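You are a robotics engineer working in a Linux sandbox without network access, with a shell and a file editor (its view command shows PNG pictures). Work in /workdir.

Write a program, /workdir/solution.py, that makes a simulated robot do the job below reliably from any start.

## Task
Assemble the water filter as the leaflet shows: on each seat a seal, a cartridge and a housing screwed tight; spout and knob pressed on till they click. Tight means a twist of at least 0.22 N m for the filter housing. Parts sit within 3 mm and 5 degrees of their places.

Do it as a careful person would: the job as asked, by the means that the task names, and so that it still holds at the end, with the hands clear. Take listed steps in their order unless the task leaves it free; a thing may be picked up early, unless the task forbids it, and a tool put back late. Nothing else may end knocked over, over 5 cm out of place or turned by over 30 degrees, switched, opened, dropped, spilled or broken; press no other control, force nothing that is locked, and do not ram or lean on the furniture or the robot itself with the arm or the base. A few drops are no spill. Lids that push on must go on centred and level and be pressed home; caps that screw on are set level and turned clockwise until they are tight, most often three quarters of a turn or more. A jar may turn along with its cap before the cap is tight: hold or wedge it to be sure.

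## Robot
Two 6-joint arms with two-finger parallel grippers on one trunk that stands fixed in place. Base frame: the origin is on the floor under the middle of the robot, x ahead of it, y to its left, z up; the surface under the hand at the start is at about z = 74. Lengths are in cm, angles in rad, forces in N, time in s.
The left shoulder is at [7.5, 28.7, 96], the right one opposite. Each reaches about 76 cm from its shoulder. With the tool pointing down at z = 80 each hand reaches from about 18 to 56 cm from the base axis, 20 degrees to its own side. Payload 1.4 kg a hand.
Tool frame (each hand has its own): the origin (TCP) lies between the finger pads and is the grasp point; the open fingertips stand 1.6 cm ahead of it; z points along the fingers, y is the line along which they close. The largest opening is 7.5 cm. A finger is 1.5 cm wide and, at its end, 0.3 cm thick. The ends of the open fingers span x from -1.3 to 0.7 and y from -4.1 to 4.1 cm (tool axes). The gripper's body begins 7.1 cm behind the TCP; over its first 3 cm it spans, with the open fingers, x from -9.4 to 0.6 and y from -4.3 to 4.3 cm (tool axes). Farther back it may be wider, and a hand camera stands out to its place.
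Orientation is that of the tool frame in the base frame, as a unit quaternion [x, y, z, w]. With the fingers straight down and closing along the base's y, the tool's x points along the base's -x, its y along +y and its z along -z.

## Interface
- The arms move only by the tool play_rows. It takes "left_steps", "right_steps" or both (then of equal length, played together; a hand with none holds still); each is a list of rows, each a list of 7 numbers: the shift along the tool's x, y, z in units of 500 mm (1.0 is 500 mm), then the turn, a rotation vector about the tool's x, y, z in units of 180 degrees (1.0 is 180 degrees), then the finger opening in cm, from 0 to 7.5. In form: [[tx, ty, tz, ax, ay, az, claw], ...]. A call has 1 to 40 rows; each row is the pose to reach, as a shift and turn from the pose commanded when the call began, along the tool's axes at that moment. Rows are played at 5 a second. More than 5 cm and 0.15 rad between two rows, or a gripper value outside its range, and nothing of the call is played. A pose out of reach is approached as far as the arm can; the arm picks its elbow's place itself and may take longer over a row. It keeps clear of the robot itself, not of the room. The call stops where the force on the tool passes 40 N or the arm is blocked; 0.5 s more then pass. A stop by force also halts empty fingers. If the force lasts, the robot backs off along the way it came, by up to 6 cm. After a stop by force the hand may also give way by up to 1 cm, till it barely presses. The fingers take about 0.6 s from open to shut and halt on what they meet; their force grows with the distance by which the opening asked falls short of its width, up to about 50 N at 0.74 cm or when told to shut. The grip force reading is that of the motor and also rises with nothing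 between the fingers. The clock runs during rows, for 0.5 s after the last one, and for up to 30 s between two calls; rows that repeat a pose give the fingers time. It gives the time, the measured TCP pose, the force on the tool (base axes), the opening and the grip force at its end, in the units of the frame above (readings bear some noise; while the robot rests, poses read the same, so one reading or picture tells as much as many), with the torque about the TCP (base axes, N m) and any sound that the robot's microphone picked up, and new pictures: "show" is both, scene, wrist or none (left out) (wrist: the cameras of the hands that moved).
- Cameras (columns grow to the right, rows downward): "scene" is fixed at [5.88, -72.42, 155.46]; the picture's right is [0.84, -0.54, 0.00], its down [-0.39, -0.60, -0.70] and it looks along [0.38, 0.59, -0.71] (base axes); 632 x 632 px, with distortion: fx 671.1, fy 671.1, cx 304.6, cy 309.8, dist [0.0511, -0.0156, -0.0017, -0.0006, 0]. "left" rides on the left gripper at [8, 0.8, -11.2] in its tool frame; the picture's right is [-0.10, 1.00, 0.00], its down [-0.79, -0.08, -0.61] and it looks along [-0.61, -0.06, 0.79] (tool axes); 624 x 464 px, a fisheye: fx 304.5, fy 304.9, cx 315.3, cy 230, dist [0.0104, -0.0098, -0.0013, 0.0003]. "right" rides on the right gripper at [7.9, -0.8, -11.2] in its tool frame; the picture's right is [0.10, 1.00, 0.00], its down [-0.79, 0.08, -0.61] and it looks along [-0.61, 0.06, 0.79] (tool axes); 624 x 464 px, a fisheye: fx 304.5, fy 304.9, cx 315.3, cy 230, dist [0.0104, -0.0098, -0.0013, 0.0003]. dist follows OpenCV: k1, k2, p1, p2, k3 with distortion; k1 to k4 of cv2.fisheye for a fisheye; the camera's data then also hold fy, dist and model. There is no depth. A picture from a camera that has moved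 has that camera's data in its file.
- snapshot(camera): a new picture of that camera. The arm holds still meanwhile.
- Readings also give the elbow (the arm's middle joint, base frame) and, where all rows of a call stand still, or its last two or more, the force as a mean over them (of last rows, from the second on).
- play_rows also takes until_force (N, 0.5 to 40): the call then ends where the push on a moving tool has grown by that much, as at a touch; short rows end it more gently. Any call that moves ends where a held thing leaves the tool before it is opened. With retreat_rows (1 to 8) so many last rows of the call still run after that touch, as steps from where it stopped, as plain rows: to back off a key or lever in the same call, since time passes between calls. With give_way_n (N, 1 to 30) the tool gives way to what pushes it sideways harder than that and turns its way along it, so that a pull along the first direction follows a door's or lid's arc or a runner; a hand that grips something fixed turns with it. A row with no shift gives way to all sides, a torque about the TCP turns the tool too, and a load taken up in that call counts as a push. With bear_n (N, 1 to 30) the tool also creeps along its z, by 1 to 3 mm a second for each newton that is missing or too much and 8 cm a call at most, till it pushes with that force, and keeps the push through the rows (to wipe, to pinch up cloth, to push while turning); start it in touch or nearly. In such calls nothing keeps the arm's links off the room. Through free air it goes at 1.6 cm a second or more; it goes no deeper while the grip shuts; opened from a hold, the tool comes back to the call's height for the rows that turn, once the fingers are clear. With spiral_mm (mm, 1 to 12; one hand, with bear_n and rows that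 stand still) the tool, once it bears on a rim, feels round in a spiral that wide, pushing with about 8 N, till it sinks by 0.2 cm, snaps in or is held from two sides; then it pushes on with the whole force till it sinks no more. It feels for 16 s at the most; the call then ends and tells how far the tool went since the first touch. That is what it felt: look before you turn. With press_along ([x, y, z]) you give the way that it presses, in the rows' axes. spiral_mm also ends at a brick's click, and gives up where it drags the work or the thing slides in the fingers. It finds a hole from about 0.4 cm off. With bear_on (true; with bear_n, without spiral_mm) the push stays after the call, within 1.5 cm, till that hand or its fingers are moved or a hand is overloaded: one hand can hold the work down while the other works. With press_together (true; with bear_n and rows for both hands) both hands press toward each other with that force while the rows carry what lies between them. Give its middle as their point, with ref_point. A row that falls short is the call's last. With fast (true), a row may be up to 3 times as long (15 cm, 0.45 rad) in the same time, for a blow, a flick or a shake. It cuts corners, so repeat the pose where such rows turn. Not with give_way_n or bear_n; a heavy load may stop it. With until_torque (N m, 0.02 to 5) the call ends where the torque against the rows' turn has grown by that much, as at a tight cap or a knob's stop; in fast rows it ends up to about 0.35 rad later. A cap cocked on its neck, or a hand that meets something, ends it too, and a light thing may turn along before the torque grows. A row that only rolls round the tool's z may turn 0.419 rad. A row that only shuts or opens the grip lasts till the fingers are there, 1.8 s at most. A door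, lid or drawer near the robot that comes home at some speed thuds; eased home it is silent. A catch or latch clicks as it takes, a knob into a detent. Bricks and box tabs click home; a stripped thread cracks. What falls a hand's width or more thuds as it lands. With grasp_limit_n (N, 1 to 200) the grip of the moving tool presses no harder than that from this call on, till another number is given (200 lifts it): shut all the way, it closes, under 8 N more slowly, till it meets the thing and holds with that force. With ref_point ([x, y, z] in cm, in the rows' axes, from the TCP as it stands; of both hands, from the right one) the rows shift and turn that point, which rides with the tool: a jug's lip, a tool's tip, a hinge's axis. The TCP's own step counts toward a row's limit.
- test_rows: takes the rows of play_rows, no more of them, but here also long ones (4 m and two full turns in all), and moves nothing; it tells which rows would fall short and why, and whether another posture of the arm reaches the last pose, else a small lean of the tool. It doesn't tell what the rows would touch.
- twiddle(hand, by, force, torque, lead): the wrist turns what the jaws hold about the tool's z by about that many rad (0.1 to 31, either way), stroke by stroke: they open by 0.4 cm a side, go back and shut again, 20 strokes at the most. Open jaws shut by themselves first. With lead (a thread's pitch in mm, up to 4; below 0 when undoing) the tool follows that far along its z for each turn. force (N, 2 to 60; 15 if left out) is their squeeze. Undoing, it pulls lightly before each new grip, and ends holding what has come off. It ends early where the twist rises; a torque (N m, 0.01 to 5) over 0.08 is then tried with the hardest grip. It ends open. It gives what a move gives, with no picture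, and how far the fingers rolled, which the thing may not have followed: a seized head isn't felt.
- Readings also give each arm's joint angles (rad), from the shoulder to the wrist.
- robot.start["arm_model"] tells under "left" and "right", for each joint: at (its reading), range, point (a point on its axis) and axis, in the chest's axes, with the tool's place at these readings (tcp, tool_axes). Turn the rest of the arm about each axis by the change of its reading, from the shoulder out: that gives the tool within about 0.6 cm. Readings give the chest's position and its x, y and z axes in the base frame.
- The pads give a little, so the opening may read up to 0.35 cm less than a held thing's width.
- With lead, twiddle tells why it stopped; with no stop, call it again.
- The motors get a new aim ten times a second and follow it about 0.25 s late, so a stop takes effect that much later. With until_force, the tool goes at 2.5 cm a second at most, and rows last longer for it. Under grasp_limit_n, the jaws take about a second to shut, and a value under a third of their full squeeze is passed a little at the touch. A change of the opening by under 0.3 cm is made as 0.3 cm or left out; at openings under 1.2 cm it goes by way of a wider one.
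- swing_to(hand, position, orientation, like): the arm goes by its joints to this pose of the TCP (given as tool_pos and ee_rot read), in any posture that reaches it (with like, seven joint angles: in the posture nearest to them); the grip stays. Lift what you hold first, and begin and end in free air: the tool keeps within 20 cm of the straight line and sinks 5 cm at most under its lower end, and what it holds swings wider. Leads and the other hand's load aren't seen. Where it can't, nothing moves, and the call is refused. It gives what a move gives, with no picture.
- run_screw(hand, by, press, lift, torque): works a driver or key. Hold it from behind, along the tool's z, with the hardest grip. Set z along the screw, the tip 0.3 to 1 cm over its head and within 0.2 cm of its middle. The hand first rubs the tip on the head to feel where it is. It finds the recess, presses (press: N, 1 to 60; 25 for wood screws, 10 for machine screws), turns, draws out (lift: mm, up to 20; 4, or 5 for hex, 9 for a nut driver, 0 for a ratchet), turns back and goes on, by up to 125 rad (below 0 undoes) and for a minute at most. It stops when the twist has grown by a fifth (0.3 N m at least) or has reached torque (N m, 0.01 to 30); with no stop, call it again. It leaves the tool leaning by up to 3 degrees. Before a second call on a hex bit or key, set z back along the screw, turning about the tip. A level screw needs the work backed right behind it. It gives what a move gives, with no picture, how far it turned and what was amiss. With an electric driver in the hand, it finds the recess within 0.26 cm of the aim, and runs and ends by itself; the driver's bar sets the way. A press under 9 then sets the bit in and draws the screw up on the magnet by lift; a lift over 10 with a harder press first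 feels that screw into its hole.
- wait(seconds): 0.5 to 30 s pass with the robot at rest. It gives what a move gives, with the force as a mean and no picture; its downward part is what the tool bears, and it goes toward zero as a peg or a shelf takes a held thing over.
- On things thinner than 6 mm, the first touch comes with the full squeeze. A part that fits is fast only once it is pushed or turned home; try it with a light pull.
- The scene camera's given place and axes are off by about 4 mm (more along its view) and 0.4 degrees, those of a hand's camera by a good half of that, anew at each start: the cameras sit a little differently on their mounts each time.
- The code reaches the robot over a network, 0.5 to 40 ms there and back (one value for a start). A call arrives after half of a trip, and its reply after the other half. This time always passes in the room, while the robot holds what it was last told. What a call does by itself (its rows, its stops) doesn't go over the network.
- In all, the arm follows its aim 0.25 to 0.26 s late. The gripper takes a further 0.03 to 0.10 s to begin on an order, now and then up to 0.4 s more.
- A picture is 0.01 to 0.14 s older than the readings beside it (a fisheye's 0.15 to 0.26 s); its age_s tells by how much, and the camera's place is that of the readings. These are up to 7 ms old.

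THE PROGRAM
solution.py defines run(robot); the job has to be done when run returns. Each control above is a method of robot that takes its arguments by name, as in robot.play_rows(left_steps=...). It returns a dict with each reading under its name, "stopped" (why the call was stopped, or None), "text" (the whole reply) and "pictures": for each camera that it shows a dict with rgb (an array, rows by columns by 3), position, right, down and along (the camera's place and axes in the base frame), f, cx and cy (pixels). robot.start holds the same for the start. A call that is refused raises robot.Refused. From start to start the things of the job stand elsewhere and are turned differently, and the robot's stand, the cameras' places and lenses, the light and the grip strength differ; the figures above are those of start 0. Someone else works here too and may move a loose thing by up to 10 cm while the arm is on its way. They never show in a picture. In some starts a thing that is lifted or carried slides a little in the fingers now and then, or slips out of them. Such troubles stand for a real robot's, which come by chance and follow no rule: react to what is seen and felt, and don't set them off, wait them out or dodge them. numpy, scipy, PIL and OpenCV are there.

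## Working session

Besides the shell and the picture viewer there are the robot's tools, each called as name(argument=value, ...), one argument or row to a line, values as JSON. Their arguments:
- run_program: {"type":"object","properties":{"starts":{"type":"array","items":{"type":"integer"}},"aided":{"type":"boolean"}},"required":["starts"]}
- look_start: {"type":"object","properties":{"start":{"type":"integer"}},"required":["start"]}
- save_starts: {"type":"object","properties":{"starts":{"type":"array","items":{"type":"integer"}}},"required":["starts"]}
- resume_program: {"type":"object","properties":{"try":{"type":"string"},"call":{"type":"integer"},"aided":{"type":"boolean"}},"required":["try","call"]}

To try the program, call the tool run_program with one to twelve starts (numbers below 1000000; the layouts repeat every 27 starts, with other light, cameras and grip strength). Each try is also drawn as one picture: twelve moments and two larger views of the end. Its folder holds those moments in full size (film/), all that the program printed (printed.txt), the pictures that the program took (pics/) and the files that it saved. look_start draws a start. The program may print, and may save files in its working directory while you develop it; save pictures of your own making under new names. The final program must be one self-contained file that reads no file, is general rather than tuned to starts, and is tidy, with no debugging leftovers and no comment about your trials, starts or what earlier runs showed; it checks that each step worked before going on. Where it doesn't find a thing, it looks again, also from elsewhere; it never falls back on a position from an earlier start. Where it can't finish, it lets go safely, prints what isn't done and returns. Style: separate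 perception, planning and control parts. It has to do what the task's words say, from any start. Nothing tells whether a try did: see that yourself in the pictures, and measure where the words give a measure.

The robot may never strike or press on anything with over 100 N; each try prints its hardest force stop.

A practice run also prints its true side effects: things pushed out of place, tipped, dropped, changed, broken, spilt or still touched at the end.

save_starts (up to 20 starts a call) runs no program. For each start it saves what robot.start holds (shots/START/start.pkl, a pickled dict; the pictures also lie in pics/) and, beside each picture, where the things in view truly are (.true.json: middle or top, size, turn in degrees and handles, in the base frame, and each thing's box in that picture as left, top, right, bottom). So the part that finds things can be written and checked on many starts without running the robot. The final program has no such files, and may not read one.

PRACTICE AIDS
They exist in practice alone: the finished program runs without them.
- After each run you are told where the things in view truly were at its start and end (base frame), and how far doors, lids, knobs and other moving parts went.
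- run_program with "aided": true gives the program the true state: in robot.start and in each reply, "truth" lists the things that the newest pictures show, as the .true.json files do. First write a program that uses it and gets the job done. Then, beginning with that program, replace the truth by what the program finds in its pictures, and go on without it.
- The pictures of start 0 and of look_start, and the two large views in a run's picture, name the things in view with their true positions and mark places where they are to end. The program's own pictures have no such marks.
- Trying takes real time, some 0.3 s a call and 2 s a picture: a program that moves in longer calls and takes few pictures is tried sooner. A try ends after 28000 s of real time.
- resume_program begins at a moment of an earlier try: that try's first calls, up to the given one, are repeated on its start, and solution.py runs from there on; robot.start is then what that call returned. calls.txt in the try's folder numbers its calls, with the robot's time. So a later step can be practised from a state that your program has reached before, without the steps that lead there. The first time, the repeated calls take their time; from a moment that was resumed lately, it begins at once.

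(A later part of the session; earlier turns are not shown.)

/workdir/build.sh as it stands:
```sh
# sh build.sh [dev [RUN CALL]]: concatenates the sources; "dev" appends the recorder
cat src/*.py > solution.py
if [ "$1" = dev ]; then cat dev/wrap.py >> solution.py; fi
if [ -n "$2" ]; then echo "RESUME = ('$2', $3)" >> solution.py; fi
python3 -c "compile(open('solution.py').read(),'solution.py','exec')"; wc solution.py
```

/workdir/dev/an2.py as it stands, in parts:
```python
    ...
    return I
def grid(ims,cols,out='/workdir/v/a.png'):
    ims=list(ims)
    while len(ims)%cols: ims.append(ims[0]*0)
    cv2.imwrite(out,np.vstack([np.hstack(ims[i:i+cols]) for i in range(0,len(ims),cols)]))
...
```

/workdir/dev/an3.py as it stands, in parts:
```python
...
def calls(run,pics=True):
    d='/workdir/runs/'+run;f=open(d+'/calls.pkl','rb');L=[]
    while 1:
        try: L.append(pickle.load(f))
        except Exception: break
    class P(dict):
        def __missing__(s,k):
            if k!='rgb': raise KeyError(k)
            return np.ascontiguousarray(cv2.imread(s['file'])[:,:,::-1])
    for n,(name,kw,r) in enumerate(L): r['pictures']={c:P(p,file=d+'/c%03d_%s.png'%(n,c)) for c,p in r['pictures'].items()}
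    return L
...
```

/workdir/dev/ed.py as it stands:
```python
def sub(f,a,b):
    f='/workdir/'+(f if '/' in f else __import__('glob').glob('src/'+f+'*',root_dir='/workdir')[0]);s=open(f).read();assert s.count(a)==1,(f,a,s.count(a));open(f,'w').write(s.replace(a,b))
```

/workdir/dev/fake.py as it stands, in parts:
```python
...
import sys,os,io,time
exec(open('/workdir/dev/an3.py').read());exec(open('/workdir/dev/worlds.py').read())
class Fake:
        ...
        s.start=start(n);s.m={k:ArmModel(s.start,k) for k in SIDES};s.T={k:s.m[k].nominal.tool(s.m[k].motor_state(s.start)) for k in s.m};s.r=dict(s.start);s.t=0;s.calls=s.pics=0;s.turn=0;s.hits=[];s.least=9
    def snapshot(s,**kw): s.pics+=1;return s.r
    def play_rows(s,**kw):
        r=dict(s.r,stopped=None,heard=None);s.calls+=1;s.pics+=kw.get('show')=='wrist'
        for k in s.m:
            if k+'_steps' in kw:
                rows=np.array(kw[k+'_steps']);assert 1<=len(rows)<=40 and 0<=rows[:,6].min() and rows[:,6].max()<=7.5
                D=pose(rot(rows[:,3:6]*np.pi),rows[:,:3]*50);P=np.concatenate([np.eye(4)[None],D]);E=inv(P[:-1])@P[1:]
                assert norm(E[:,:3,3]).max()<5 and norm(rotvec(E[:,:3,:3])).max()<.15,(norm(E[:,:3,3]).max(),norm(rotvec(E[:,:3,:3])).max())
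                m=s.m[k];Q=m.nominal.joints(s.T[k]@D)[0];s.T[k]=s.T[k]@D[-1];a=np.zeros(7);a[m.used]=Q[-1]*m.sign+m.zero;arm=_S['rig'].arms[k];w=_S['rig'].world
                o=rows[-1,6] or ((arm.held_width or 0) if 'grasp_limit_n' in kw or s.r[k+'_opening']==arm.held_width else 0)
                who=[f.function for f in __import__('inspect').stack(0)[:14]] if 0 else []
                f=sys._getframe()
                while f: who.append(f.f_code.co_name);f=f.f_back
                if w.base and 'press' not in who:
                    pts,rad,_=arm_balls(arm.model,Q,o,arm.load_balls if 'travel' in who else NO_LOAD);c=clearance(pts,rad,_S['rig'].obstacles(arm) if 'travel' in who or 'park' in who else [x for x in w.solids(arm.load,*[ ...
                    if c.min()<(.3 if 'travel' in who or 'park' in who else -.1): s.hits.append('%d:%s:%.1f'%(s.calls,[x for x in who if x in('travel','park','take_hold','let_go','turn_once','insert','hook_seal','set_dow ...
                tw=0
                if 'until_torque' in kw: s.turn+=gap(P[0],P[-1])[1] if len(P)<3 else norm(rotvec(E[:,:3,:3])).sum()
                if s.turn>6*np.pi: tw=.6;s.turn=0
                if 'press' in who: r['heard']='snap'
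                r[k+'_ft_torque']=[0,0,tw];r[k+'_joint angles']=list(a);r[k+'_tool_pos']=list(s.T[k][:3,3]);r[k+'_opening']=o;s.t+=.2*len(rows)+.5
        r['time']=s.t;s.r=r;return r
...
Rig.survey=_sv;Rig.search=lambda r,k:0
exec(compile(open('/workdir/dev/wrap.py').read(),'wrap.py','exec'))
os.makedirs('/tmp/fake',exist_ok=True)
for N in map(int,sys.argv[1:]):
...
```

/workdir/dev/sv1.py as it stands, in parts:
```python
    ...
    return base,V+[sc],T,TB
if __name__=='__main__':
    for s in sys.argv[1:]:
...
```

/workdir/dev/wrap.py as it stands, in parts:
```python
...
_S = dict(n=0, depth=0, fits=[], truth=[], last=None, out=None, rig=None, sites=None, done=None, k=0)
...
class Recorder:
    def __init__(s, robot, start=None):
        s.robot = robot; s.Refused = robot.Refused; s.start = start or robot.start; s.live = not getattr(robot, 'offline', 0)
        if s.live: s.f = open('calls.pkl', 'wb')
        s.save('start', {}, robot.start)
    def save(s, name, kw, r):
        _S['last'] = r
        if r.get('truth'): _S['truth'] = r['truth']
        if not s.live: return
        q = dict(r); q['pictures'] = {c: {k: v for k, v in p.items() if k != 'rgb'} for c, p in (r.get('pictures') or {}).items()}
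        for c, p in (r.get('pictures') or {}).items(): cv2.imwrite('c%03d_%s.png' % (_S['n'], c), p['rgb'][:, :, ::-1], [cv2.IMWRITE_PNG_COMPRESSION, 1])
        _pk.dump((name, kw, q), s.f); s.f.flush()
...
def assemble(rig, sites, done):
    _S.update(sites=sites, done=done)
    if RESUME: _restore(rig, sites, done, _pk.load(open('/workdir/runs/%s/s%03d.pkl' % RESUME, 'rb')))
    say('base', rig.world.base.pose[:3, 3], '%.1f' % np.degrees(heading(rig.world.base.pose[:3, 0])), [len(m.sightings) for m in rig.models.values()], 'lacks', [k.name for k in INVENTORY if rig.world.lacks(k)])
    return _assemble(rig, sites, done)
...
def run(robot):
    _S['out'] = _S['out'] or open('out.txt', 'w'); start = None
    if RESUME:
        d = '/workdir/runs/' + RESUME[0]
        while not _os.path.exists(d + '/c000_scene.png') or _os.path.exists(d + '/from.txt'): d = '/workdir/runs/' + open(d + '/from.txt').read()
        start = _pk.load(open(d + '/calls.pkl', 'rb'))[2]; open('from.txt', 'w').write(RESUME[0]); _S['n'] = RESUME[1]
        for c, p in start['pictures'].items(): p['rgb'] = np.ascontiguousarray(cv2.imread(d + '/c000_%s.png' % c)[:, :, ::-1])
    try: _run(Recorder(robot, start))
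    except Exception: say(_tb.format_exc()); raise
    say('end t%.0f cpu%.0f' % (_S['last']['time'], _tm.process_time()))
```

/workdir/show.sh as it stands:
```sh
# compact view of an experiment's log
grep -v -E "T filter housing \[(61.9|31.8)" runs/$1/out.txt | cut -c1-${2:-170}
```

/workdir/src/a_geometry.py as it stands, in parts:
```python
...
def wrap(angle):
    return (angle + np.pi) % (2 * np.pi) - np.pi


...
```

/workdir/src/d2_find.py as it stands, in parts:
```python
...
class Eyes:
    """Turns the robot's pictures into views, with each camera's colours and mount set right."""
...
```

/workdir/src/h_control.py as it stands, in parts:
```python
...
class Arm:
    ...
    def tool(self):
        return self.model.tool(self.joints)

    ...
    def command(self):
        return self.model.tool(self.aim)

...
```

run_program(
  starts=[21,1,12,18],
  aided=true,
)

```text
start 21: the program crashed; ended at 35 s after 12 calls; force stops 0; side effects: none; picture: runs/026_start21/film.png
truly, at the start (base frame, cm): water filter base middle [47.0, -4.0, 77.3], turned -91.0 degrees; sealing ring middle [31.3, 0.1, 75.8], turned -81.0 degrees; white sediment cartridge middle [65.9, 25.4, 77.8], turned -91.0 degrees; sealing ring middle [32.7, -8.3, 75.8], turned -81.0 degrees; black carbon cartridge middle [42.5, 34.4, 77.8], turned 146.0 degrees; sealing ring middle [34.1, -16.6, 75.8], turned -81.0 degrees; orange mineral cartridge middle [59.8, 13.4, 77.8], turned -134.0 degrees; filter housing middle [61.9, -21.1, 76.8], turned -3.0 degrees; filter housing middle [31.8, -28.5, 76.8], turned 63.0 degrees; filter housing middle [40.7, -30.1, 76.8], turned 152.0 degrees; swivel spout middle [36.2, -41.3, 75.0], turned -3.0 degrees; tap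 knob middle [49.2, 34.9, 74.9], turned -170.0 degrees; seal rest middle [32.7, -8.3, 74.8], turned -81.0 degrees; spout holder middle [56.5, -34.0, 75.5], turned -90.0 degrees
truly, at the end (base frame, cm): water filter base middle [47.0, -4.0, 77.3], turned -91.0 degrees; sealing ring middle [31.3, 0.1, 75.8], turned -81.0 degrees; white sediment cartridge middle [65.9, 25.4, 77.8], turned -91.0 degrees; sealing ring middle [32.7, -8.3, 75.8], turned -81.0 degrees; black carbon cartridge middle [42.5, 34.4, 77.8], turned 146.0 degrees; sealing ring middle [34.1, -16.6, 75.8], turned -81.0 degrees; orange mineral cartridge middle [59.8, 13.4, 77.8], turned -134.0 degrees; filter housing middle [61.9, -21.1, 76.8], turned -3.0 degrees; filter housing middle [31.8, -28.5, 76.8], turned 63.0 degrees; filter housing middle [40.7, -30.1, 76.8], turned 152.0 degrees; swivel spout middle [36.2, -41.3, 75.0], turned -3.0 degrees; tap knob middle [49.2, 34.9, 74.9], turned -170.0 degrees; spout holder middle [56.5, -34.0, 75.5], turned -90.0 degrees; seal rest middle [32.7, -8.3, 74.8], turned -81.0 degrees
Traceback (most recent call last):
  File "solution.py", line 2502, in run
    try: _run(Recorder(robot, start))
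         ~~~~^^^^^^^^^^^^^^^^^^^^^^^^
  File "solution.py", line 2365, in run
    assemble(rig, sites, done)
    ~~~~~~~~^^^^^^^^^^^^^^^^^^
  File "solution.py", line 2488, in assemble
    return _assemble(rig, sites, done)
  File "solution.py", line 2356, in assemble
    if done.issuperset(inside) and fit(rig, site):
                                   ~~~^^^^^^^^^^^
  File "solution.py", line 2478, in fit
    _keep(); say('=====', site.name, 't%.0f' % _S['last']['time'], 'cpu%.0f' % _tm.process_time()); return _fit(rig, site)
                                               ~~~~~~~~~~^^^^^^^^
KeyError: 'time'

start 1: the program crashed; ended at 34 s after 12 calls; force stops 0; side effects: none; picture: runs/026_start1/film.png
truly, at the start (base frame, cm): water filter base middle [53.0, -3.1, 77.3], turned -84.0 degrees; sealing ring middle [35.7, 8.7, 75.8], turned -86.0 degrees; white sediment cartridge middle [44.7, 19.1, 77.8], turned -84.0 degrees; sealing ring middle [36.3, 0.2, 75.8], turned -86.0 degrees; black carbon cartridge middle [61.0, 34.9, 77.8], turned 63.0 degrees; sealing ring middle [36.9, -8.3, 75.8], turned -86.0 degrees; orange mineral cartridge middle [53.2, 35.5, 77.8], turned -62.0 degrees; filter housing middle [38.4, -21.2, 76.8], turned 120.0 degrees; filter housing middle [42.2, -37.0, 76.8], turned -97.0 degrees; filter housing middle [51.6, -41.1, 76.8], turned -91.0 degrees; swivel spout middle [69.2, -17.2, 75.0], turned 9.0 degrees; tap knob middle [42.2, 30.3, 74.9], turned 116.0 degrees; seal rest middle [36.3, 0.2, 74.8], turned -86.0 degrees; spout holder middle [61.5, -34.0, 75.5], turned -90.0 degrees
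truly, at the end (base frame, cm): water filter base middle [53.0, -3.1, 77.3], turned -84.0 degrees; sealing ring middle [35.7, 8.7, 75.8], turned -86.0 degrees; white sediment cartridge middle [44.7, 19.1, 77.8], turned -84.0 degrees; sealing ring middle [36.3, 0.2, 75.8], turned -86.0 degrees; black carbon cartridge middle [61.0, 34.9, 77.8], turned 63.0 degrees; sealing ring middle [36.9, -8.3, 75.8], turned -86.0 degrees; orange mineral cartridge middle [53.2, 35.5, 77.8], turned -62.0 degrees; filter housing middle [38.4, -21.2, 76.8], turned 120.0 degrees; filter housing middle [42.2, -37.0, 76.8], turned -97.0 degrees; filter housing middle [51.6, -41.1, 76.8], turned -91.0 degrees; swivel spout middle [69.2, -17.2, 75.0], turned 9.0 degrees; tap knob middle [42.2, 30.3, 74.9], turned 116.0 degrees; spout holder middle [61.5, -34.0, 75.5], turned -90.0 degrees
Traceback (most recent call last):
  File "solution.py", line 2502, in run
    try: _run(Recorder(robot, start))
         ~~~~^^^^^^^^^^^^^^^^^^^^^^^^
  File "solution.py", line 2365, in run
    assemble(rig, sites, done)
    ~~~~~~~~^^^^^^^^^^^^^^^^^^
  File "solution.py", line 2488, in assemble
    return _assemble(rig, sites, done)
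  File "solution.py", line 2356, in assemble
    if done.issuperset(inside) and fit(rig, site):
                                   ~~~^^^^^^^^^^^
  File "solution.py", line 2478, in fit
    _keep(); say('=====', site.name, 't%.0f' % _S['last']['time'], 'cpu%.0f' % _tm.process_time()); return _fit(rig, site)
                                               ~~~~~~~~~~^^^^^^^^
KeyError: 'time'

start 12: the program crashed; ended at 35 s after 12 calls; force stops 0; side effects: none; picture: runs/026_start12/film.png
truly, at the start (base frame, cm): water filter base middle [42.8, 8.0, 77.3], turned -90.0 degrees; sealing ring middle [29.5, 25.1, 75.8], turned -91.0 degrees; white sediment cartridge middle [53.0, 15.5, 77.8], turned -176.0 degrees; sealing ring middle [29.3, 16.6, 75.8], turned -91.0 degrees; black carbon cartridge middle [31.5, 47.2, 77.8], turned 117.0 degrees; sealing ring middle [29.1, 8.1, 75.8], turned -91.0 degrees; orange mineral cartridge middle [61.9, 19.4, 77.8], turned 66.0 degrees; filter housing middle [41.3, -36.2, 76.8], turned -61.0 degrees; filter housing middle [29.4, -16.6, 76.8], turned -99.0 degrees; filter housing middle [57.0, 3.6, 76.8], turned 46.0 degrees; swivel spout middle [53.3, -19.4, 75.7], turned -47.0 degrees; tap knob middle [60.5, 31.8, 74.9], turned 118.0 degrees; seal rest middle [29.3, 16.6, 74.8], turned -91.0 degrees; spout holder middle [56.7, -11.0, 75.5], turned -89.0 degrees
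truly, at the end (base frame, cm): water filter base middle [42.8, 8.0, 77.3], turned -90.0 degrees; sealing ring middle [29.5, 25.1, 75.8], turned -91.0 degrees; white sediment cartridge middle [53.0, 15.5, 77.8], turned -176.0 degrees; sealing ring middle [29.3, 16.6, 75.8], turned -91.0 degrees; black carbon cartridge middle [31.5, 47.2, 77.8], turned 117.0 degrees; sealing ring middle [29.1, 8.1, 75.8], turned -91.0 degrees; orange mineral cartridge middle [61.9, 19.4, 77.8], turned 66.0 degrees; filter housing middle [41.3, -36.2, 76.8], turned -61.0 degrees; filter housing middle [29.4, -16.6, 76.8], turned -99.0 degrees; filter housing middle [57.0, 3.6, 76.8], turned 46.0 degrees; swivel spout middle [53.3, -19.4, 75.7], turned -47.0 degrees; tap knob middle [60.5, 31.8, 74.9], turned 118.0 degrees; seal rest middle [29.3, 16.6, 74.8], turned -91.0 degrees
Traceback (most recent call last):
  File "solution.py", line 2502, in run
    try: _run(Recorder(robot, start))
         ~~~~^^^^^^^^^^^^^^^^^^^^^^^^
  File "solution.py", line 2365, in run
    assemble(rig, sites, done)
    ~~~~~~~~^^^^^^^^^^^^^^^^^^
  File "solution.py", line 2488, in assemble
    return _assemble(rig, sites, done)
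  File "solution.py", line 2356, in assemble
    if done.issuperset(inside) and fit(rig, site):
                                   ~~~^^^^^^^^^^^
  File "solution.py", line 2478, in fit
    _keep(); say('=====', site.name, 't%.0f' % _S['last']['time'], 'cpu%.0f' % _tm.process_time()); return _fit(rig, site)
                                               ~~~~~~~~~~^^^^^^^^
KeyError: 'time'

start 18: the program crashed; ended at 35 s after 12 calls; force stops 0; side effects: none; picture: runs/026_start18/film.png
truly, at the start (base frame, cm): water filter base middle [64.4, 6.4, 77.3], turned -88.0 degrees; sealing ring middle [39.5, 14.0, 75.8], turned -90.0 degrees; white sediment cartridge middle [62.4, 40.3, 77.8], turned -88.0 degrees; sealing ring middle [39.5, 5.5, 75.8], turned -90.0 degrees; black carbon cartridge middle [51.6, 38.3, 77.8], turned -169.0 degrees; sealing ring middle [39.5, -3.0, 75.8], turned -90.0 degrees; orange mineral cartridge middle [50.5, 46.5, 77.8], turned -66.0 degrees; filter housing middle [35.0, -17.6, 76.8], turned 134.0 degrees; filter housing middle [50.3, -35.7, 76.8], turned -87.0 degrees; filter housing middle [51.2, -13.2, 76.8], turned -69.0 degrees; swivel spout middle [33.1, -27.1, 74.4], turned 32.0 degrees; tap knob middle [41.1, 21.4, 74.9], turned -85.0 degrees; seal rest middle [39.5, 5.5, 74.8], turned -90.0 degrees
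truly, at the end (base frame, cm): water filter base middle [64.4, 6.4, 77.3], turned -88.0 degrees; sealing ring middle [39.5, 14.0, 75.8], turned -90.0 degrees; white sediment cartridge middle [62.4, 40.3, 77.8], turned -88.0 degrees; sealing ring middle [39.5, 5.5, 75.8], turned -90.0 degrees; black carbon cartridge middle [51.6, 38.3, 77.8], turned -169.0 degrees; sealing ring middle [39.5, -3.0, 75.8], turned -90.0 degrees; orange mineral cartridge middle [50.5, 46.5, 77.8], turned -66.0 degrees; filter housing middle [35.0, -17.6, 76.8], turned 134.0 degrees; filter housing middle [50.3, -35.7, 76.8], turned -87.0 degrees; filter housing middle [51.2, -13.2, 76.8], turned -69.0 degrees; swivel spout middle [33.1, -27.1, 74.4], turned 32.0 degrees; tap knob middle [41.1, 21.4, 74.9], turned -85.0 degrees
Traceback (most recent call last):
  File "solution.py", line 2502, in run
    try: _run(Recorder(robot, start))
         ~~~~^^^^^^^^^^^^^^^^^^^^^^^^
  File "solution.py", line 2365, in run
    assemble(rig, sites, done)
    ~~~~~~~~^^^^^^^^^^^^^^^^^^
  File "solution.py", line 2488, in assemble
    return _assemble(rig, sites, done)
  File "solution.py", line 2356, in assemble
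    if done.issuperset(inside) and fit(rig, site):
                                   ~~~^^^^^^^^^^^
  File "solution.py", line 2478, in fit
    _keep(); say('=====', site.name, 't%.0f' % _S['last']['time'], 'cpu%.0f' % _tm.process_time()); return _fit(rig, site)
                                               ~~~~~~~~~~^^^^^^^^
KeyError: 'time'
```

```bash
cd /workdir; python3 - <<'E'
exec(open('dev/ed.py').read())
sub('dev/wrap.py',"        _S['last'] = r\n","        if 'time' in r: _S['last'] = r\n")
sub('dev/fake.py',"s.pics+=1;return s.r","s.pics+=1;return dict(text='',pictures=s.r['pictures'])")
E
cat > dev/replay.py <<'E'
# replay.py RUN [FROM_STATE_CALL] [STOP_CALL]: runs the current sources on a recorded try's replies; exec-able (leaves rig, L, VIEWS)
exec(open('/workdir/dev/an3.py').read());exec(compile(open('/workdir/dev/wrap.py').read(),'wrap.py','exec'))
class Stopped(BaseException): pass
def replay(name,state=0,stop=10**6,out=sys.stdout):
    global RESUME,L,VIEWS
    L=calls(name);d='/workdir/runs/'+name;first=int(open(d+'/out.txt').readline().split()[0]) if os.path.exists(d+'/from.txt') else 0
    for n,(_,_,r) in enumerate(L):
        for c,p in r['pictures'].items(): p['file']=d+'/c%03d_%s.png'%(n+first,c)
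    L=[None]*first+L;state=state or first;VIEWS={}
    class R:
        offline=1;Refused=type('Refused',(Exception,),{});start=L[state][2]
        def go(s,name,kw):
            n=_S['n']+1
            if n>=len(L) or n>stop: raise Stopped()
            k=[x for x in kw if 'steps' in x]
            if L[n][0]!=name or k and (k[0] not in L[n][1] or np.shape(kw[k[0]])!=np.shape(L[n][1][k[0]]) or abs(np.subtract(kw[k[0]],L[n][1][k[0]])).max()>.02): print('diverged at',n);raise Stopped()
            return L[n][2]
        def play_rows(s,**kw): return s.go('play_rows',kw)
        def snapshot(s,**kw): return s.go('snapshot',kw)
    RESUME=(name,state) if state else None;_S.update(n=0,depth=0,out=out);os.makedirs('/tmp/fake',exist_ok=True);os.chdir('/tmp/fake')
    try: run(R())
    except Stopped: pass
    return _S['rig']
_view=Eyes.view
def _v(s,*a):
    v=_view(s,*a);VIEWS[_S['n']]=v;return v
Eyes.view=_v
if __name__=='__main__' and sys.argv[0].endswith('replay.py'): replay(sys.argv[1],*map(int,sys.argv[2:]))
E
python3 dev/replay.py 026_start12 | cut -c1-170; python3 dev/fake.py 2 >/dev/null; grep -E "^2(4[0-9]|5[0-6])" /tmp/fake/2.txt | grep -v -E "sight_base|fit_held|follow|shut"; sh build.sh dev
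```

```text
241 fit_seated [0. -0. 3.85] tilt [0. 0.] yaw 134   
241 plan_stroke right want 0 0.0 lean0 0 deg 4.6 
241 begin_stroke t767
245 !!  snap 
245 press 22 N clicks 1 
247 ===== spout t778 cpu12
247 plan_leg right 7.9 [62.01 -9.98 75.5] lean34 o2.4 -> [38.96 -37.93 75.68] lean34 
249 pick_up t785
253 plan_leg right 6.1 [62.01 -9.98 79.5] lean33 o2.4 -> [38.96 -37.93 75.68] lean34 
254 set_down t801
  2504  15233 118491 solution.pyTraceback (most recent call last):
  File "/workdir/dev/replay.py", line 28, in <module>
    if __name__=='__main__' and sys.argv[0].endswith('replay.py'): replay(sys.argv[1],*map(int,sys.argv[2:]))
                                                                   ~~~~~~^^^^^^^^^^^^^^^^^^^^^^^^^^^^^^^^^^^^
  File "/workdir/dev/replay.py", line 6, in replay
    L=calls(name);d='/workdir/runs/'+name;first=int(open(d+'/out.txt').readline().split()[0]) if os.path.exists(d+'/from.txt') else 0
  File "<string>", line 8, in calls
FileNotFoundError: [Errno 2] No such file or directory: '/workdir/runs/026_start12/calls.pkl'
```

```bash
cd /workdir; ls runs/026_start12; cat runs/026_start12/out.txt | cut -c1-150 | head -30
```

```text
calls.txt
film
film.png
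out.txt
pics
printed.txt
solution.py
 12 add housing [56.68 3.99 76.68] | T [57. 3.6 76.8] tilt 90 yaw 46 
 12 add housing [41.19 -35.83 76.73] | T [41.3 -36.2 76.8] tilt 90 yaw -61 
 12 add housing [29.05 -16.02 76.67] | T [29.4 -16.6 76.8] tilt 90 yaw -99 
 12 add white cartridge [52.5 16.11 77.47] | T [53. 15.5 77.8] tilt 0 yaw -176 
 12 add black cartridge [30.47 47.47 77.78] | T [31.5 47.2 77.8] tilt 0 yaw 117 
 12 add orange cartridge [61.45 19.76 77.43] | T [61.9 19.4 77.8] tilt 0 yaw 66 
 12 add knob [59.88 32.54 74.73] | T [60.5 31.8 74.9] tilt 0 yaw 118 
 12 add seal [28.82 25.25 75.78] | T [29.5 25.1 75.8] tilt 0 yaw -91 
 12 add seal [28.61 8.37 75.88] | T [29.1 8.1 75.8] tilt 0 yaw -91 
 12 add seal [28.72 16.94 75.89] | T [29.3 16.6 75.8] tilt 0 yaw -91 
 12 add spout [53.29 -18.89 75.95] | T [53.3 -19.4 75.7] tilt 99 yaw -47 
 12 add seal rest [28.68 16.73 74.62] | T [29.3 16.6 74.8] tilt 0 yaw -91 
 12 add spout holder [56.46 -10.52 75.49]  
 12 base [42.33 7.38 74.5] -89.1 [4, 4] lacks []
 12 Traceback (most recent call last): File "solution.py", line 2502, in run try: _run(Recorder(robot, start)) ~~~~^^^^^^^^^^^^^^^^^^^^^^^^ File "solu
```

```bash
cd /workdir; python3 - <<'E'
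exec(open('dev/ed.py').read())
sub('dev/wrap.py',"s.live = not getattr(robot, 'offline', 0)","s.live = 'offline' not in vars(type(robot))")
E
sh build.sh dev
```

```text
  2504  15233 118493 solution.py
```

run_program(
  starts=[21,1,12,18],
  aided=true,
)

```text
start 21: the program ran to its end; ended at 1137 s after 355 calls; force stops 0; side effects: none; picture: runs/027_start21/film.png
truly, at the start (base frame, cm): water filter base middle [47.0, -4.0, 77.3], turned -91.0 degrees; sealing ring middle [31.3, 0.1, 75.8], turned -81.0 degrees; white sediment cartridge middle [65.9, 25.4, 77.8], turned -91.0 degrees; sealing ring middle [32.7, -8.3, 75.8], turned -81.0 degrees; black carbon cartridge middle [42.5, 34.4, 77.8], turned 146.0 degrees; sealing ring middle [34.1, -16.6, 75.8], turned -81.0 degrees; orange mineral cartridge middle [59.8, 13.4, 77.8], turned -134.0 degrees; filter housing middle [61.9, -21.1, 76.8], turned -3.0 degrees; filter housing middle [31.8, -28.5, 76.8], turned 63.0 degrees; filter housing middle [40.7, -30.1, 76.8], turned 152.0 degrees; swivel spout middle [36.2, -41.3, 75.0], turned -3.0 degrees; tap knob middle [49.2, 34.9, 74.9], turned -170.0 degrees; seal rest middle [32.7, -8.3, 74.8], turned -81.0 degrees; spout holder middle [56.5, -34.0, 75.5], turned -90.0 degrees
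truly, at the end (base frame, cm): water filter base middle [47.0, -4.0, 77.3], turned -91.0 degrees; sealing ring middle [46.8, -11.2, 77.8], turned 141.0 degrees; white sediment cartridge middle [47.2, 6.6, 82.9], turned 179.0 degrees; sealing ring middle [47.2, 6.5, 77.8], turned 8.0 degrees; black carbon cartridge middle [47.0, -2.3, 82.9], turned 56.0 degrees; sealing ring middle [47.0, -2.3, 77.8], turned 65.0 degrees; orange mineral cartridge middle [46.8, -11.1, 82.9], turned 148.0 degrees; filter housing middle [46.8, -11.1, 83.1], turned 176.0 degrees; filter housing middle [47.2, 6.5, 83.1], turned 155.0 degrees; filter housing middle [47.0, -2.3, 83.1], turned 114.0 degrees; swivel spout middle [60.7, -18.1, 75.0], turned 21.0 degrees; tap knob middle [43.7, -18.4, 79.2], turned -167.0 degrees; spout holder middle [56.4, -34.2, 75.5], turned -91.0 degrees; seal rest middle [32.7, -8.3, 74.8], turned -81.0 degrees
housing on seat 2, attempt 1: something is in the way of the right hand
housing on seat 2, attempt 2: something is in the way of the right hand
housing on seat 2, attempt 3: something is in the way of the right hand
housing on seat 2, attempt 4: the housing binds before it is home
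knob, attempt 1: the knob does not go on
spout, attempt 1: the spout is not on its site
spout, attempt 2: no spout was found within reach
spout, attempt 3: no spout was found within reach
spout, attempt 4: no spout was found within reach
spout, attempt 5: no spout was found within reach
spout, attempt 6: no spout was found within reach
spout, attempt 7: no spout was found within reach
Not done: spout

start 1: the program ran to its end; ended at 879 s after 286 calls; force stops 0; side effects: none; picture: runs/027_start1/film.png
truly, at the start (base frame, cm): water filter base middle [53.0, -3.1, 77.3], turned -84.0 degrees; sealing ring middle [35.7, 8.7, 75.8], turned -86.0 degrees; white sediment cartridge middle [44.7, 19.1, 77.8], turned -84.0 degrees; sealing ring middle [36.3, 0.2, 75.8], turned -86.0 degrees; black carbon cartridge middle [61.0, 34.9, 77.8], turned 63.0 degrees; sealing ring middle [36.9, -8.3, 75.8], turned -86.0 degrees; orange mineral cartridge middle [53.2, 35.5, 77.8], turned -62.0 degrees; filter housing middle [38.4, -21.2, 76.8], turned 120.0 degrees; filter housing middle [42.2, -37.0, 76.8], turned -97.0 degrees; filter housing middle [51.6, -41.1, 76.8], turned -91.0 degrees; swivel spout middle [69.2, -17.2, 75.0], turned 9.0 degrees; tap knob middle [42.2, 30.3, 74.9], turned 116.0 degrees; seal rest middle [36.3, 0.2, 74.8], turned -86.0 degrees; spout holder middle [61.5, -34.0, 75.5], turned -90.0 degrees
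truly, at the end (base frame, cm): water filter base middle [53.0, -3.1, 77.3], turned -84.0 degrees; sealing ring middle [51.8, 7.2, 77.8], turned -31.0 degrees; white sediment cartridge middle [51.8, 7.3, 82.9], turned -168.0 degrees; sealing ring middle [53.7, -10.1, 77.8], turned -164.0 degrees; black carbon cartridge middle [52.8, -1.5, 82.9], turned -21.0 degrees; sealing ring middle [52.9, -1.5, 78.5], turned 14.0 degrees; orange mineral cartridge middle [53.8, -10.2, 82.9], turned -175.0 degrees; filter housing middle [53.8, -10.2, 83.1], turned 165.0 degrees; filter housing middle [51.8, 7.3, 83.1], turned 165.0 degrees; filter housing middle [51.6, -41.1, 76.8], turned -91.0 degrees; swivel spout middle [69.2, -17.2, 75.0], turned 9.0 degrees; tap knob middle [51.6, -17.9, 79.2], turned 113.0 degrees; spout holder middle [61.5, -34.0, 75.5], turned -90.0 degrees
seal on seat 1, attempt 1: the left hand missed its grip
seal on seat 1, attempt 2: the left arm stopped: stopped in row 6 (left hand): the held thing left the tool; the commanded pose is now the measured one
seal on seat 2, attempt 1: the seal sits badly
seal on seat 2, attempt 2: no seal was found within reach
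seal on seat 2, attempt 3: no seal was found within reach
seal on seat 2, attempt 4: no seal was found within reach
seal on seat 2, attempt 5: no seal was found within reach
seal on seat 2, attempt 6: no seal was found within reach
seal on seat 2, attempt 7: no seal was found within reach
white cartridge, attempt 1: the white cartridge is not where it was
spout, attempt 1: no spout was found within reach
spout, attempt 2: no spout was found within reach
spout, attempt 3: no spout was found within reach
spout, attempt 4: no spout was found within reach
spout, attempt 5: no spout was found within reach
spout, attempt 6: no spout was found within reach
spout, attempt 7: no spout was found within reach
Not done: seal on seat 2, housing on seat 2, spout

start 12: the program ran to its end; ended at 1715 s after 531 calls; force stops 0; side effects: none; picture: runs/027_start12/film.png
truly, at the start (base frame, cm): water filter base middle [42.8, 8.0, 77.3], turned -90.0 degrees; sealing ring middle [29.5, 25.1, 75.8], turned -91.0 degrees; white sediment cartridge middle [53.0, 15.5, 77.8], turned -176.0 degrees; sealing ring middle [29.3, 16.6, 75.8], turned -91.0 degrees; black carbon cartridge middle [31.5, 47.2, 77.8], turned 117.0 degrees; sealing ring middle [29.1, 8.1, 75.8], turned -91.0 degrees; orange mineral cartridge middle [61.9, 19.4, 77.8], turned 66.0 degrees; filter housing middle [41.3, -36.2, 76.8], turned -61.0 degrees; filter housing middle [29.4, -16.6, 76.8], turned -99.0 degrees; filter housing middle [57.0, 3.6, 76.8], turned 46.0 degrees; swivel spout middle [53.3, -19.4, 75.7], turned -47.0 degrees; tap knob middle [60.5, 31.8, 74.9], turned 118.0 degrees; seal rest middle [29.3, 16.6, 74.8], turned -91.0 degrees; spout holder middle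 [56.7, -11.0, 75.5], turned -89.0 degrees
truly, at the end (base frame, cm): water filter base middle [42.8, 8.0, 77.3], turned -90.0 degrees; sealing ring middle [42.7, 18.5, 77.8], turned 69.0 degrees; white sediment cartridge middle [42.7, 18.5, 82.9], turned 156.0 degrees; sealing ring middle [42.7, 9.8, 77.8], turned 76.0 degrees; black carbon cartridge middle [42.7, 9.7, 82.9], turned 46.0 degrees; sealing ring middle [42.7, 0.9, 77.8], turned -123.0 degrees; orange mineral cartridge middle [42.8, 0.9, 82.9], turned -28.0 degrees; filter housing middle [42.7, 18.5, 83.1], turned 154.0 degrees; filter housing middle [42.8, 9.7, 83.1], turned 170.0 degrees; filter housing middle [42.8, 0.9, 83.1], turned -155.0 degrees; swivel spout middle [44.6, -9.0, 86.2], turned -99.0 degrees; tap knob middle [39.8, -6.5, 79.2], turned -160.0 degrees; seal rest middle [29.3, 16.6, 74.8], turned -92.0 degrees
black cartridge, attempt 1: the black cartridge is not where it was
housing on seat 2, attempt 1: the housing binds before it is home
housing on seat 2, attempt 2: the housing binds before it is home
housing on seat 2, attempt 3: the housing binds before it is home
housing on seat 2, attempt 4: the housing binds before it is home
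housing on seat 2, attempt 5: the housing binds before it is home
housing on seat 2, attempt 6: the housing binds before it is home
housing on seat 2, attempt 7: the housing binds before it is home
housing on seat 3, attempt 1: the housing does not get tight
housing on seat 3, attempt 2: the housing does not get tight
spout, attempt 1: the spout does not go on
spout, attempt 2: the spout does not go on
Not done: housing on seat 2

start 18: the program ran to its end; ended at 1138 s after 416 calls; force stops 0; side effects: none; picture: runs/027_start18/film.png
truly, at the start (base frame, cm): water filter base middle [64.4, 6.4, 77.3], turned -88.0 degrees; sealing ring middle [39.5, 14.0, 75.8], turned -90.0 degrees; white sediment cartridge middle [62.4, 40.3, 77.8], turned -88.0 degrees; sealing ring middle [39.5, 5.5, 75.8], turned -90.0 degrees; black carbon cartridge middle [51.6, 38.3, 77.8], turned -169.0 degrees; sealing ring middle [39.5, -3.0, 75.8], turned -90.0 degrees; orange mineral cartridge middle [50.5, 46.5, 77.8], turned -66.0 degrees; filter housing middle [35.0, -17.6, 76.8], turned 134.0 degrees; filter housing middle [50.3, -35.7, 76.8], turned -87.0 degrees; filter housing middle [51.2, -13.2, 76.8], turned -69.0 degrees; swivel spout middle [33.1, -27.1, 74.4], turned 32.0 degrees; tap knob middle [41.1, 21.4, 74.9], turned -85.0 degrees; seal rest middle [39.5, 5.5, 74.8], turned -90.0 degrees
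truly, at the end (base frame, cm): water filter base middle [64.4, 5.8, 77.3], turned -87.0 degrees; sealing ring middle [63.7, 16.2, 77.8], turned -18.0 degrees; white sediment cartridge middle [63.8, 16.3, 82.9], turned -86.0 degrees; sealing ring middle [63.8, 16.3, 78.3], turned -156.0 degrees; black carbon cartridge middle [64.3, 7.4, 82.9], turned -146.0 degrees; sealing ring middle [64.7, -1.3, 77.8], turned -40.0 degrees; orange mineral cartridge middle [64.9, -1.3, 82.9], turned -147.0 degrees; filter housing middle [63.8, 16.2, 83.6], turned 88.0 degrees; filter housing middle [64.8, -1.3, 83.1], turned 157.0 degrees; filter housing middle [49.8, -13.8, 76.8], turned -159.0 degrees; swivel spout middle [67.6, -11.1, 86.2], turned -85.0 degrees; tap knob middle [62.2, -8.9, 79.2], turned -135.0 degrees
seal on seat 1, attempt 1: the seal sits badly
seal on seat 2, attempt 1: no seal was found within reach
seal on seat 2, attempt 2: no seal was found within reach
seal on seat 2, attempt 3: no seal was found within reach
seal on seat 2, attempt 4: no seal was found within reach
seal on seat 2, attempt 5: no seal was found within reach
seal on seat 2, attempt 6: no seal was found within reach
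seal on seat 2, attempt 7: no seal was found within reach
housing on seat 1, attempt 1: the housing binds before it is home
housing on seat 1, attempt 2: the housing binds before it is home
housing on seat 1, attempt 3: the housing binds before it is home
housing on seat 1, attempt 4: the housing binds before it is home
housing on seat 1, attempt 5: the housing binds before it is home
housing on seat 1, attempt 6: the housing binds before it is home
housing on seat 1, attempt 7: the housing binds before it is home
Not done: seal on seat 2, housing on seat 1, housing on seat 2
```

```bash
cd /workdir; cat > sec.sh <<'E'
# sec.sh RUN FROM TO [width]: lines of a log between two call numbers
awk -v a=$2 -v b=$3 '$1>=a && $1<=b' runs/$1/out.txt | sed -E 's/ +/ /g' | cut -c1-${4:-160}
E
grep -E "=====|MISHAP|!!| -- |end" runs/027_start21/out.txt | cut -c1-110; sh sec.sh 027_start21 13 26
```

```text
 12 ===== seal on seat 1 t35 cpu10
 24 -- settle_seal t79
 25 ===== seal on seat 2 t81 cpu11
 38 -- settle_seal t120
 39 ===== seal on seat 3 t123 cpu12
 50 -- settle_seal t156
 51 ===== orange cartridge t159 cpu13
 65 ===== black cartridge t199 cpu14
 79 ===== white cartridge t241 cpu15
 96 ===== housing on seat 2 t291 cpu16
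122 -- screw_tight t378
125  MISHAP something is in the way of the right hand
128 -- screw_tight t396
131  MISHAP something is in the way of the right hand
133 -- screw_tight t410
136  MISHAP something is in the way of the right hand
139 -- screw_tight t425
168 !! stopped in row 12 (right hand): the torque grew by the amount asked; the commanded pose is  
174 MISHAP the housing binds before it is home
174 -- screw_tight t543
179 !! stopped in row 2 (right hand): the torque grew by the amount asked; the commanded pose is  
184 ===== housing on seat 1 t564 cpu23
196 -- screw_tight t603
223 !! stopped in row 11 (left hand): the torque grew by the amount asked; the commanded pose is  
229 ===== housing on seat 3 t720 cpu26
255 -- screw_tight t807
281 !! stopped in row 4 (right hand): the torque grew by the amount asked; the commanded pose is  
286 ===== knob t927 cpu29
309  MISHAP the knob does not go on
326 -- press_home t1042
333 !!  snap 
335 ===== spout t1066 cpu32
349 -- press_home t1106
353 MISHAP the spout is not on its site
354 MISHAP no spout was found within reach
354 MISHAP no spout was found within reach
354 MISHAP no spout was found within reach
354 MISHAP no spout was found within reach
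354 MISHAP no spout was found within reach
354 MISHAP no spout was found within reach
355 end t1137 cpu41
 14 sight_base [-0.33 -0.35 0.12] 0.9 0.97/0.68 0.99/0.73 
 14 pick_up t51
 14 follow seal [-0.29 -0.32 0.22] 1.00/1.00 
 15 follow seal [-0.04 0.06 0.02] 0.99/0.98 
 17 shut w0.49 of 0.47 
 18 fit_held [-0.89 0.18 0.04] 1.4 0.93/0.62 w0.50 
 18 plan_leg left 0.1 [31.8 -9.72 80.33] lean9 o1.3 -> site lean16 
 19 fit_held [0.01 0.02 -0.06] 0.7 0.93/0.62 w0.50 
 19 sight_base [-0.06 -0.08 -0.01] 0.1 0.99/0.86 0.96/0.88 held at [-8.38 -2.07 15.18] tilt [1. -4.] | T [-8.37 -1.93 14.95] tilt 5 yaw 108 
 19 sight_base [-0.06 -0.08 -0.01] 0.1 0.99/0.86 0.96/0.88 held at [-8.38 -2.07 15.18] tilt [1. -4.] | T [-8.37 -1.93 14.95] tilt 5 yaw 108 
 19 put_on t67
 20 fit_held [-0.02 -0.01 0.04] 0.5 0.98/0.62 w0.50 
 20 fit_held [-0. -0. 0.01] 0.1 1.00/0.62 w0.50 
 20 sight_base [-0.01 -0.02 -0.03] 0.1 0.95/0.66 held at [-11.02 0.16 6.92] tilt [10. 1.] | T [-10.91 0.33 6.75] tilt 10 yaw 96 
 21 fit_held [-0.02 -0.01 0.03] 0.4 0.87/0.61 w0.50 
 21 sight_base [-0.02 -0. -0.02] 0.1 0.94/0.61 held at [-11.19 0.01 4.75] tilt [10. 2.] | T [-11.1 0.12 4.65] tilt 11 yaw 98 
 24 -- settle_seal t79
 25 sight_base [0.02 -0.05 -0.01] 0.2 0.96/0.86 0.95/0.81 
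 25 fit_seated [-0.03 0.07 3.11] tilt [0. -1.] yaw 165 0.79/0.81 0.62/0.84 | T [-11.5 0.12 3.05] tilt 0 yaw 99 
 25 ===== seal on seat 2 t81 cpu11
 25 plan_leg right 0.1 [30.26 -0.4 75.82] lean9 o1.3 -> site lean14 
 25 plan_leg right 0.1 [32.89 -17.02 75.75] lean9 o1.3 -> site lean14 
```

```bash
cd /workdir; sh sec.sh 027_start21 96 141 | grep -v -E "^[0-9]+ (follow|shut)" | uniq; sh sec.sh 027_start21 160 184 | grep -v -E "^[0-9]+ (follow|shut)"
```

```text
 96 sight_base [-0.32 -0.35 0.13] 0.8 0.98/0.92 0.98/0.69 
 96 fit_seated [-0.03 -0.01 4.7] tilt [-0. 0.] yaw 0 0.74/1.00 0.74/1.00 | T [-11.4 0.02 4.65] tilt 0 yaw -90 
 96 ===== housing on seat 2 t291 cpu16
 96 plan_leg right 2.8 [30.46 -29.17 76.66] lean33 o6.4 -> site lean59 
 96 plan_leg right 2.2 [39.57 -30.83 76.68] lean29 o7.4 -> [50.07 -53.75 80.45] lean59 
 96 plan_leg right 3.4 [60.7 -21.85 76.73] lean30 o7.4 -> [33.35 20.34 77.06] lean29 
 99 pick_up t301
 99 follow housing [-0.24 -0.05 0.26] 0.90/0.88 
103 fit_held [-0.08 -0. 0.04] 1.6 0.93/0.83 w5.54 
103 plan_leg right 2.1 [38.61 -30.76 80.83] lean29 o7.4 -> [49.86 -54.16 80.54] lean58 
104 fit_held [0.04 -0.03 -0.09] 1.0 0.92/0.84 w5.54 
104 set_down t318
105 fit_held [-0.01 -0. 0.06] 0.2 0.77/0.85 0.79/0.85 w5.54 
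108 plan_leg right 1.2 [30.46 -29.17 76.66] lean30 o7.4 -> site lean59 
108 plan_leg right 0.1 [50. -54. 78.95] lean19 o7.4 -> site lean19 
108 plan_leg right 3.4 [60.7 -21.85 76.73] lean30 o7.4 -> [33.35 20.34 77.06] lean29 
109 sight_base [-0.21 -0.22 -0.34] 0.4 0.95/0.92 0.95/0.74 
109 pick_up t339
113 fit_held [-0.42 -0.05 0.11] 7.3 0.78/0.82 0.80/0.82 w5.52 
113 plan_leg right 0.0 [50.81 -53.39 82.51] lean20 o7.4 -> site lean27 
114 fit_held [-0.13 0.01 0.3] 0.7 0.68/0.82 0.71/0.82 w5.52 
114 sight_base [0.02 0.12 0.23] 0.4 0.98/0.78 0.97/0.60 held at [-3.95 -6.87 11.63] tilt [-1. -2.] | T [-4.26 -7.86 12.05] tilt 10 yaw -102 
114 put_on t357
115 fit_held [-0.06 -0.03 0.09] 3.3 0.75/0.82 0.73/0.82 w5.52 
115 fit_held [-0.04 -0.02 0.03] 1.1 0.71/0.84 0.75/0.83 w5.52 
115 sight_base [0.01 0.02 -0.08] 0.2 0.97/0.34 held at [-2.73 -0.24 13.48] tilt [2. 4.] | T [-3.09 -0.74 14.05] tilt 7 yaw -117 
117 fit_held [0.02 -0.01 -0.04] 1.0 0.65/0.84 0.65/0.84 w5.52 
117 sight_base [-0.15 0.08 -0.07] 0.1 0.95/0.44 held at [-2.53 0.33 5.49] tilt [-0. -1.] | T [-3.09 -0.54 5.85] tilt 12 yaw -118 
118 fit_held [-0.04 -0.01 0.04] 0.4 0.73/0.86 0.73/0.81 w5.52 
118 sight_base [0.06 -0.08 0.05] 0.1 0.96/0.48 held at [-2.77 -0.11 5.22] tilt [0. 0.] | T [-3.38 -0.94 5.65] tilt 11 yaw -117 
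119 fit_held [0.03 -0.01 -0.01] 0.6 0.69/0.84 0.69/0.83 w5.52 
119 sight_base [-0.04 0.06 -0.03] 0.1 0.96/0.45 held at [-2.64 0.08 5.66] tilt [-0. -1.] | T [-3.29 -0.74 6.15] tilt 11 yaw -117 
120 fit_held [0.02 -0.01 -0.] 0.4 0.68/0.84 0.76/0.81 w5.52 
122 -- screw_tight t378
122 plan_stroke left want -360 1.7 lean52 145 deg 7.4 
122 plan_stroke right want -360 0.7 lean10 205 deg 7.4 
123 sight_base [-0.04 0.41 0.1] 0.5 0.95/0.37 1.00/0.24 
123 fit_seated [-0.02 0.01 4.18] tilt [-0. 0.] yaw 60 0.77/0.92 0.77/0.92 | T [-2.7 -0.03 4.35] tilt 0 yaw -145 
123 begin_stroke t385
124 sight_base [-0.27 0.02 -0.05] 0.1 0.88/0.40 
125 MISHAP something is in the way of the right hand
128 -- screw_tight t396
128 plan_stroke left want -360 1.7 lean52 145 deg 7.4 
128 plan_stroke right want -360 0.7 lean10 205 deg 7.4 
129 sight_base [-0.1 0.5 0.13] 0.4 1.00/0.38 1.00/0.29 
129 fit_seated [-0. -0.01 4.24] tilt [-0. 2.] yaw 59 0.74/0.84 0.74/0.84 | T [-2.7 -0.03 4.35] tilt 0 yaw -142 
129 begin_stroke t400
130 sight_base [-0.15 -0.08 -0.08] 0.1 0.84/0.44 
131 MISHAP something is in the way of the right hand
133 -- screw_tight t410
133 plan_stroke left want -360 1.7 lean52 145 deg 7.4 
133 plan_stroke right want -360 0.7 lean10 205 deg 7.4 
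134 sight_base [-0.04 0.45 0.12] 0.5 1.00/0.36 1.00/0.27 
134 fit_seated [-0.02 -0. 4.18] tilt [0. 0.] yaw 59 0.82/0.86 0.79/0.86 | T [-2.7 -0.03 4.35] tilt 0 yaw -142 
134 begin_stroke t414
135 sight_base [-0.24 0.06 -0.02] 0.1 0.87/0.41 
136 MISHAP something is in the way of the right hand
139 -- screw_tight t425
139 plan_stroke left want -360 1.7 lean52 145 deg 7.4 
139 plan_stroke right want -360 0.7 lean10 205 deg 7.4 
140 sight_base [-0.07 0.43 0.11] 0.5 0.97/0.41 0.95/0.31 
140 fit_seated [-0.03 0. 4.17] tilt [0. -0.] yaw 59 0.78/0.86 0.78/0.86 | T [-2.7 -0.03 4.35] tilt 0 yaw -142 
140 begin_stroke t429
141 sight_base [-0.24 0.16 -0.07] 0.2 0.90/0.38 
164 turn_once twist 0.04 rest 0 grip 28 lag [0.32 -0.4 -0.05] 
168 !! stopped in row 12 (right hand): the torque grew by the amount asked; the commanded pose is 
170 turn_once twist 0.64 rest 17 grip 25 lag [0.33 0.01 0.09] 
174 sight_base [-0.03 0.45 0.04] 0.8 0.99/0.53 0.99/0.40 
174 fit_seated [0.05 0. 3.96] tilt [-0. 1.] yaw 59 0.68/1.00 0.68/1.00 | T [-2.7 -0.03 3.65] tilt 0 yaw -155 
174 MISHAP the housing binds before it is home
174 -- screw_tight t543
174 plan_stroke left want -360 1.7 lean52 145 deg 7.4 
174 plan_stroke right want -360 0.7 lean10 205 deg 7.4 
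175 sight_base [-0.05 0.47 0.09] 0.6 1.00/0.34 1.00/0.26 
175 fit_seated [-0.05 -0.01 3.55] tilt [-1. 0.] yaw 61 0.58/0.90 0.71/0.89 | T [-2.7 -0.03 3.65] tilt 0 yaw -155 
175 begin_stroke t547
176 sight_base [-0.11 -0.01 -0.] 0.1 0.84/0.42 
179 !! stopped in row 2 (right hand): the torque grew by the amount asked; the commanded pose is 
180 turn_once twist 0.50 rest 28 grip 28 lag [-0. 0.04 0.15] 
184 sight_base [-0.02 0.47 0.05] 0.6 1.00/0.55 1.00/0.43 
184 fit_seated [-0. 0.01 3.75] tilt [0. -1.] yaw 61 0.65/1.00 0.67/1.00 | T [-2.7 -0.03 3.65] tilt 0 yaw -155 
184 ===== housing on seat 1 t564 cpu23
184 plan_leg right 1.2 [30.46 -29.17 76.66] lean30 o7.4 -> site lean59 
184 plan_leg right 3.4 [60.7 -21.85 76.73] lean30 o7.4 -> [33.35 20.34 77.06] lean29 
```

```bash
cd /workdir; cat > dev/pic.py <<'E'
# pic.py RUN N N N ...: montage of recorded pictures (rotated upright)
import sys,cv2,glob,numpy as np
r=sys.argv[1];ims=[]
for n in sys.argv[2:]:
    if ':' in n: r,n=n.split(':')
    I=cv2.imread(glob.glob('/workdir/runs/%s/c%03d_*.png'%(r,int(n)))[0]);I=cv2.resize(I,(624,464));cv2.putText(I,n,(5,20),0,.7,(0,255,255),2);ims.append(I)
c=2 if len(ims) in(2,4) else min(3,len(ims))
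while len(ims)%c: ims.append(ims[0]*0)
I=np.vstack([np.hstack(ims[i:i+c]) for i in range(0,len(ims),c)]);cv2.imwrite('/workdir/v/a.png',I if c<3 else cv2.resize(I,None,fx=.75,fy=.75,interpolation=cv2.INTER_AREA))
E
python3 dev/pic.py 027_start21 113 117 124 141; cat > /tmp/a.py <<'E'
exec(open('/workdir/dev/replay.py').read())
rig=replay('027_start21',122,125,open('/dev/null','w'));a=rig.arms['right']
print(np.degrees(a.aim),np.degrees(a.joints),a.tool[:3,3]-a.command[:3,3],a.tool[:3,3],L[125][2]['text'][-600:],np.degrees(a.model.low),np.degrees(a.model.high))
E
python3 /tmp/a.py
```

```text
[ 36.03  50.06 -33.91 -19.27  12.5   99.5 ] [ 36.17  49.11 -32.08 -18.51  12.46  99.7 ] [-0.86 -0.49 -0.04] [44.85 -3.13 86.74] 5.78
left_grip_force: 0.1
left_joint angles: [-0.585, 0.031, 0.0, 1.787, 1.295, 1.559, -0.576]
left_elbow: [8.39, 31.59, 122.41]
right_tool_pos: [45.54, -1.89, 87.31]
right_ee_rot: [0.922, -0.372, -0.086, -0.068]
right_contact_force: [-3.1, -1.0, -0.6]
right_ft_torque: [-0.01, -0.07, -0.01]
right_opening: 7.43
right_grip_force: 0.2
right_joint angles: [0.632, 0.857, 0.0, 1.011, 1.248, 1.353, -1.74]
right_elbow: [23.7, -17.0, 113.3]
right joints allow a turn about the tool's z of: [0.873, -0.175]
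chest position: [-0.01, 0.0, 96.01]
chest axes: [[1.0, 0.0, 0.0], [0.0, 1.0, 0.0], [0.0, 0.0, 1.0]] [-148.  -88.  -88. -178.  -88. -118.] [173. 118.  85.  -2.  88. 118.]
```

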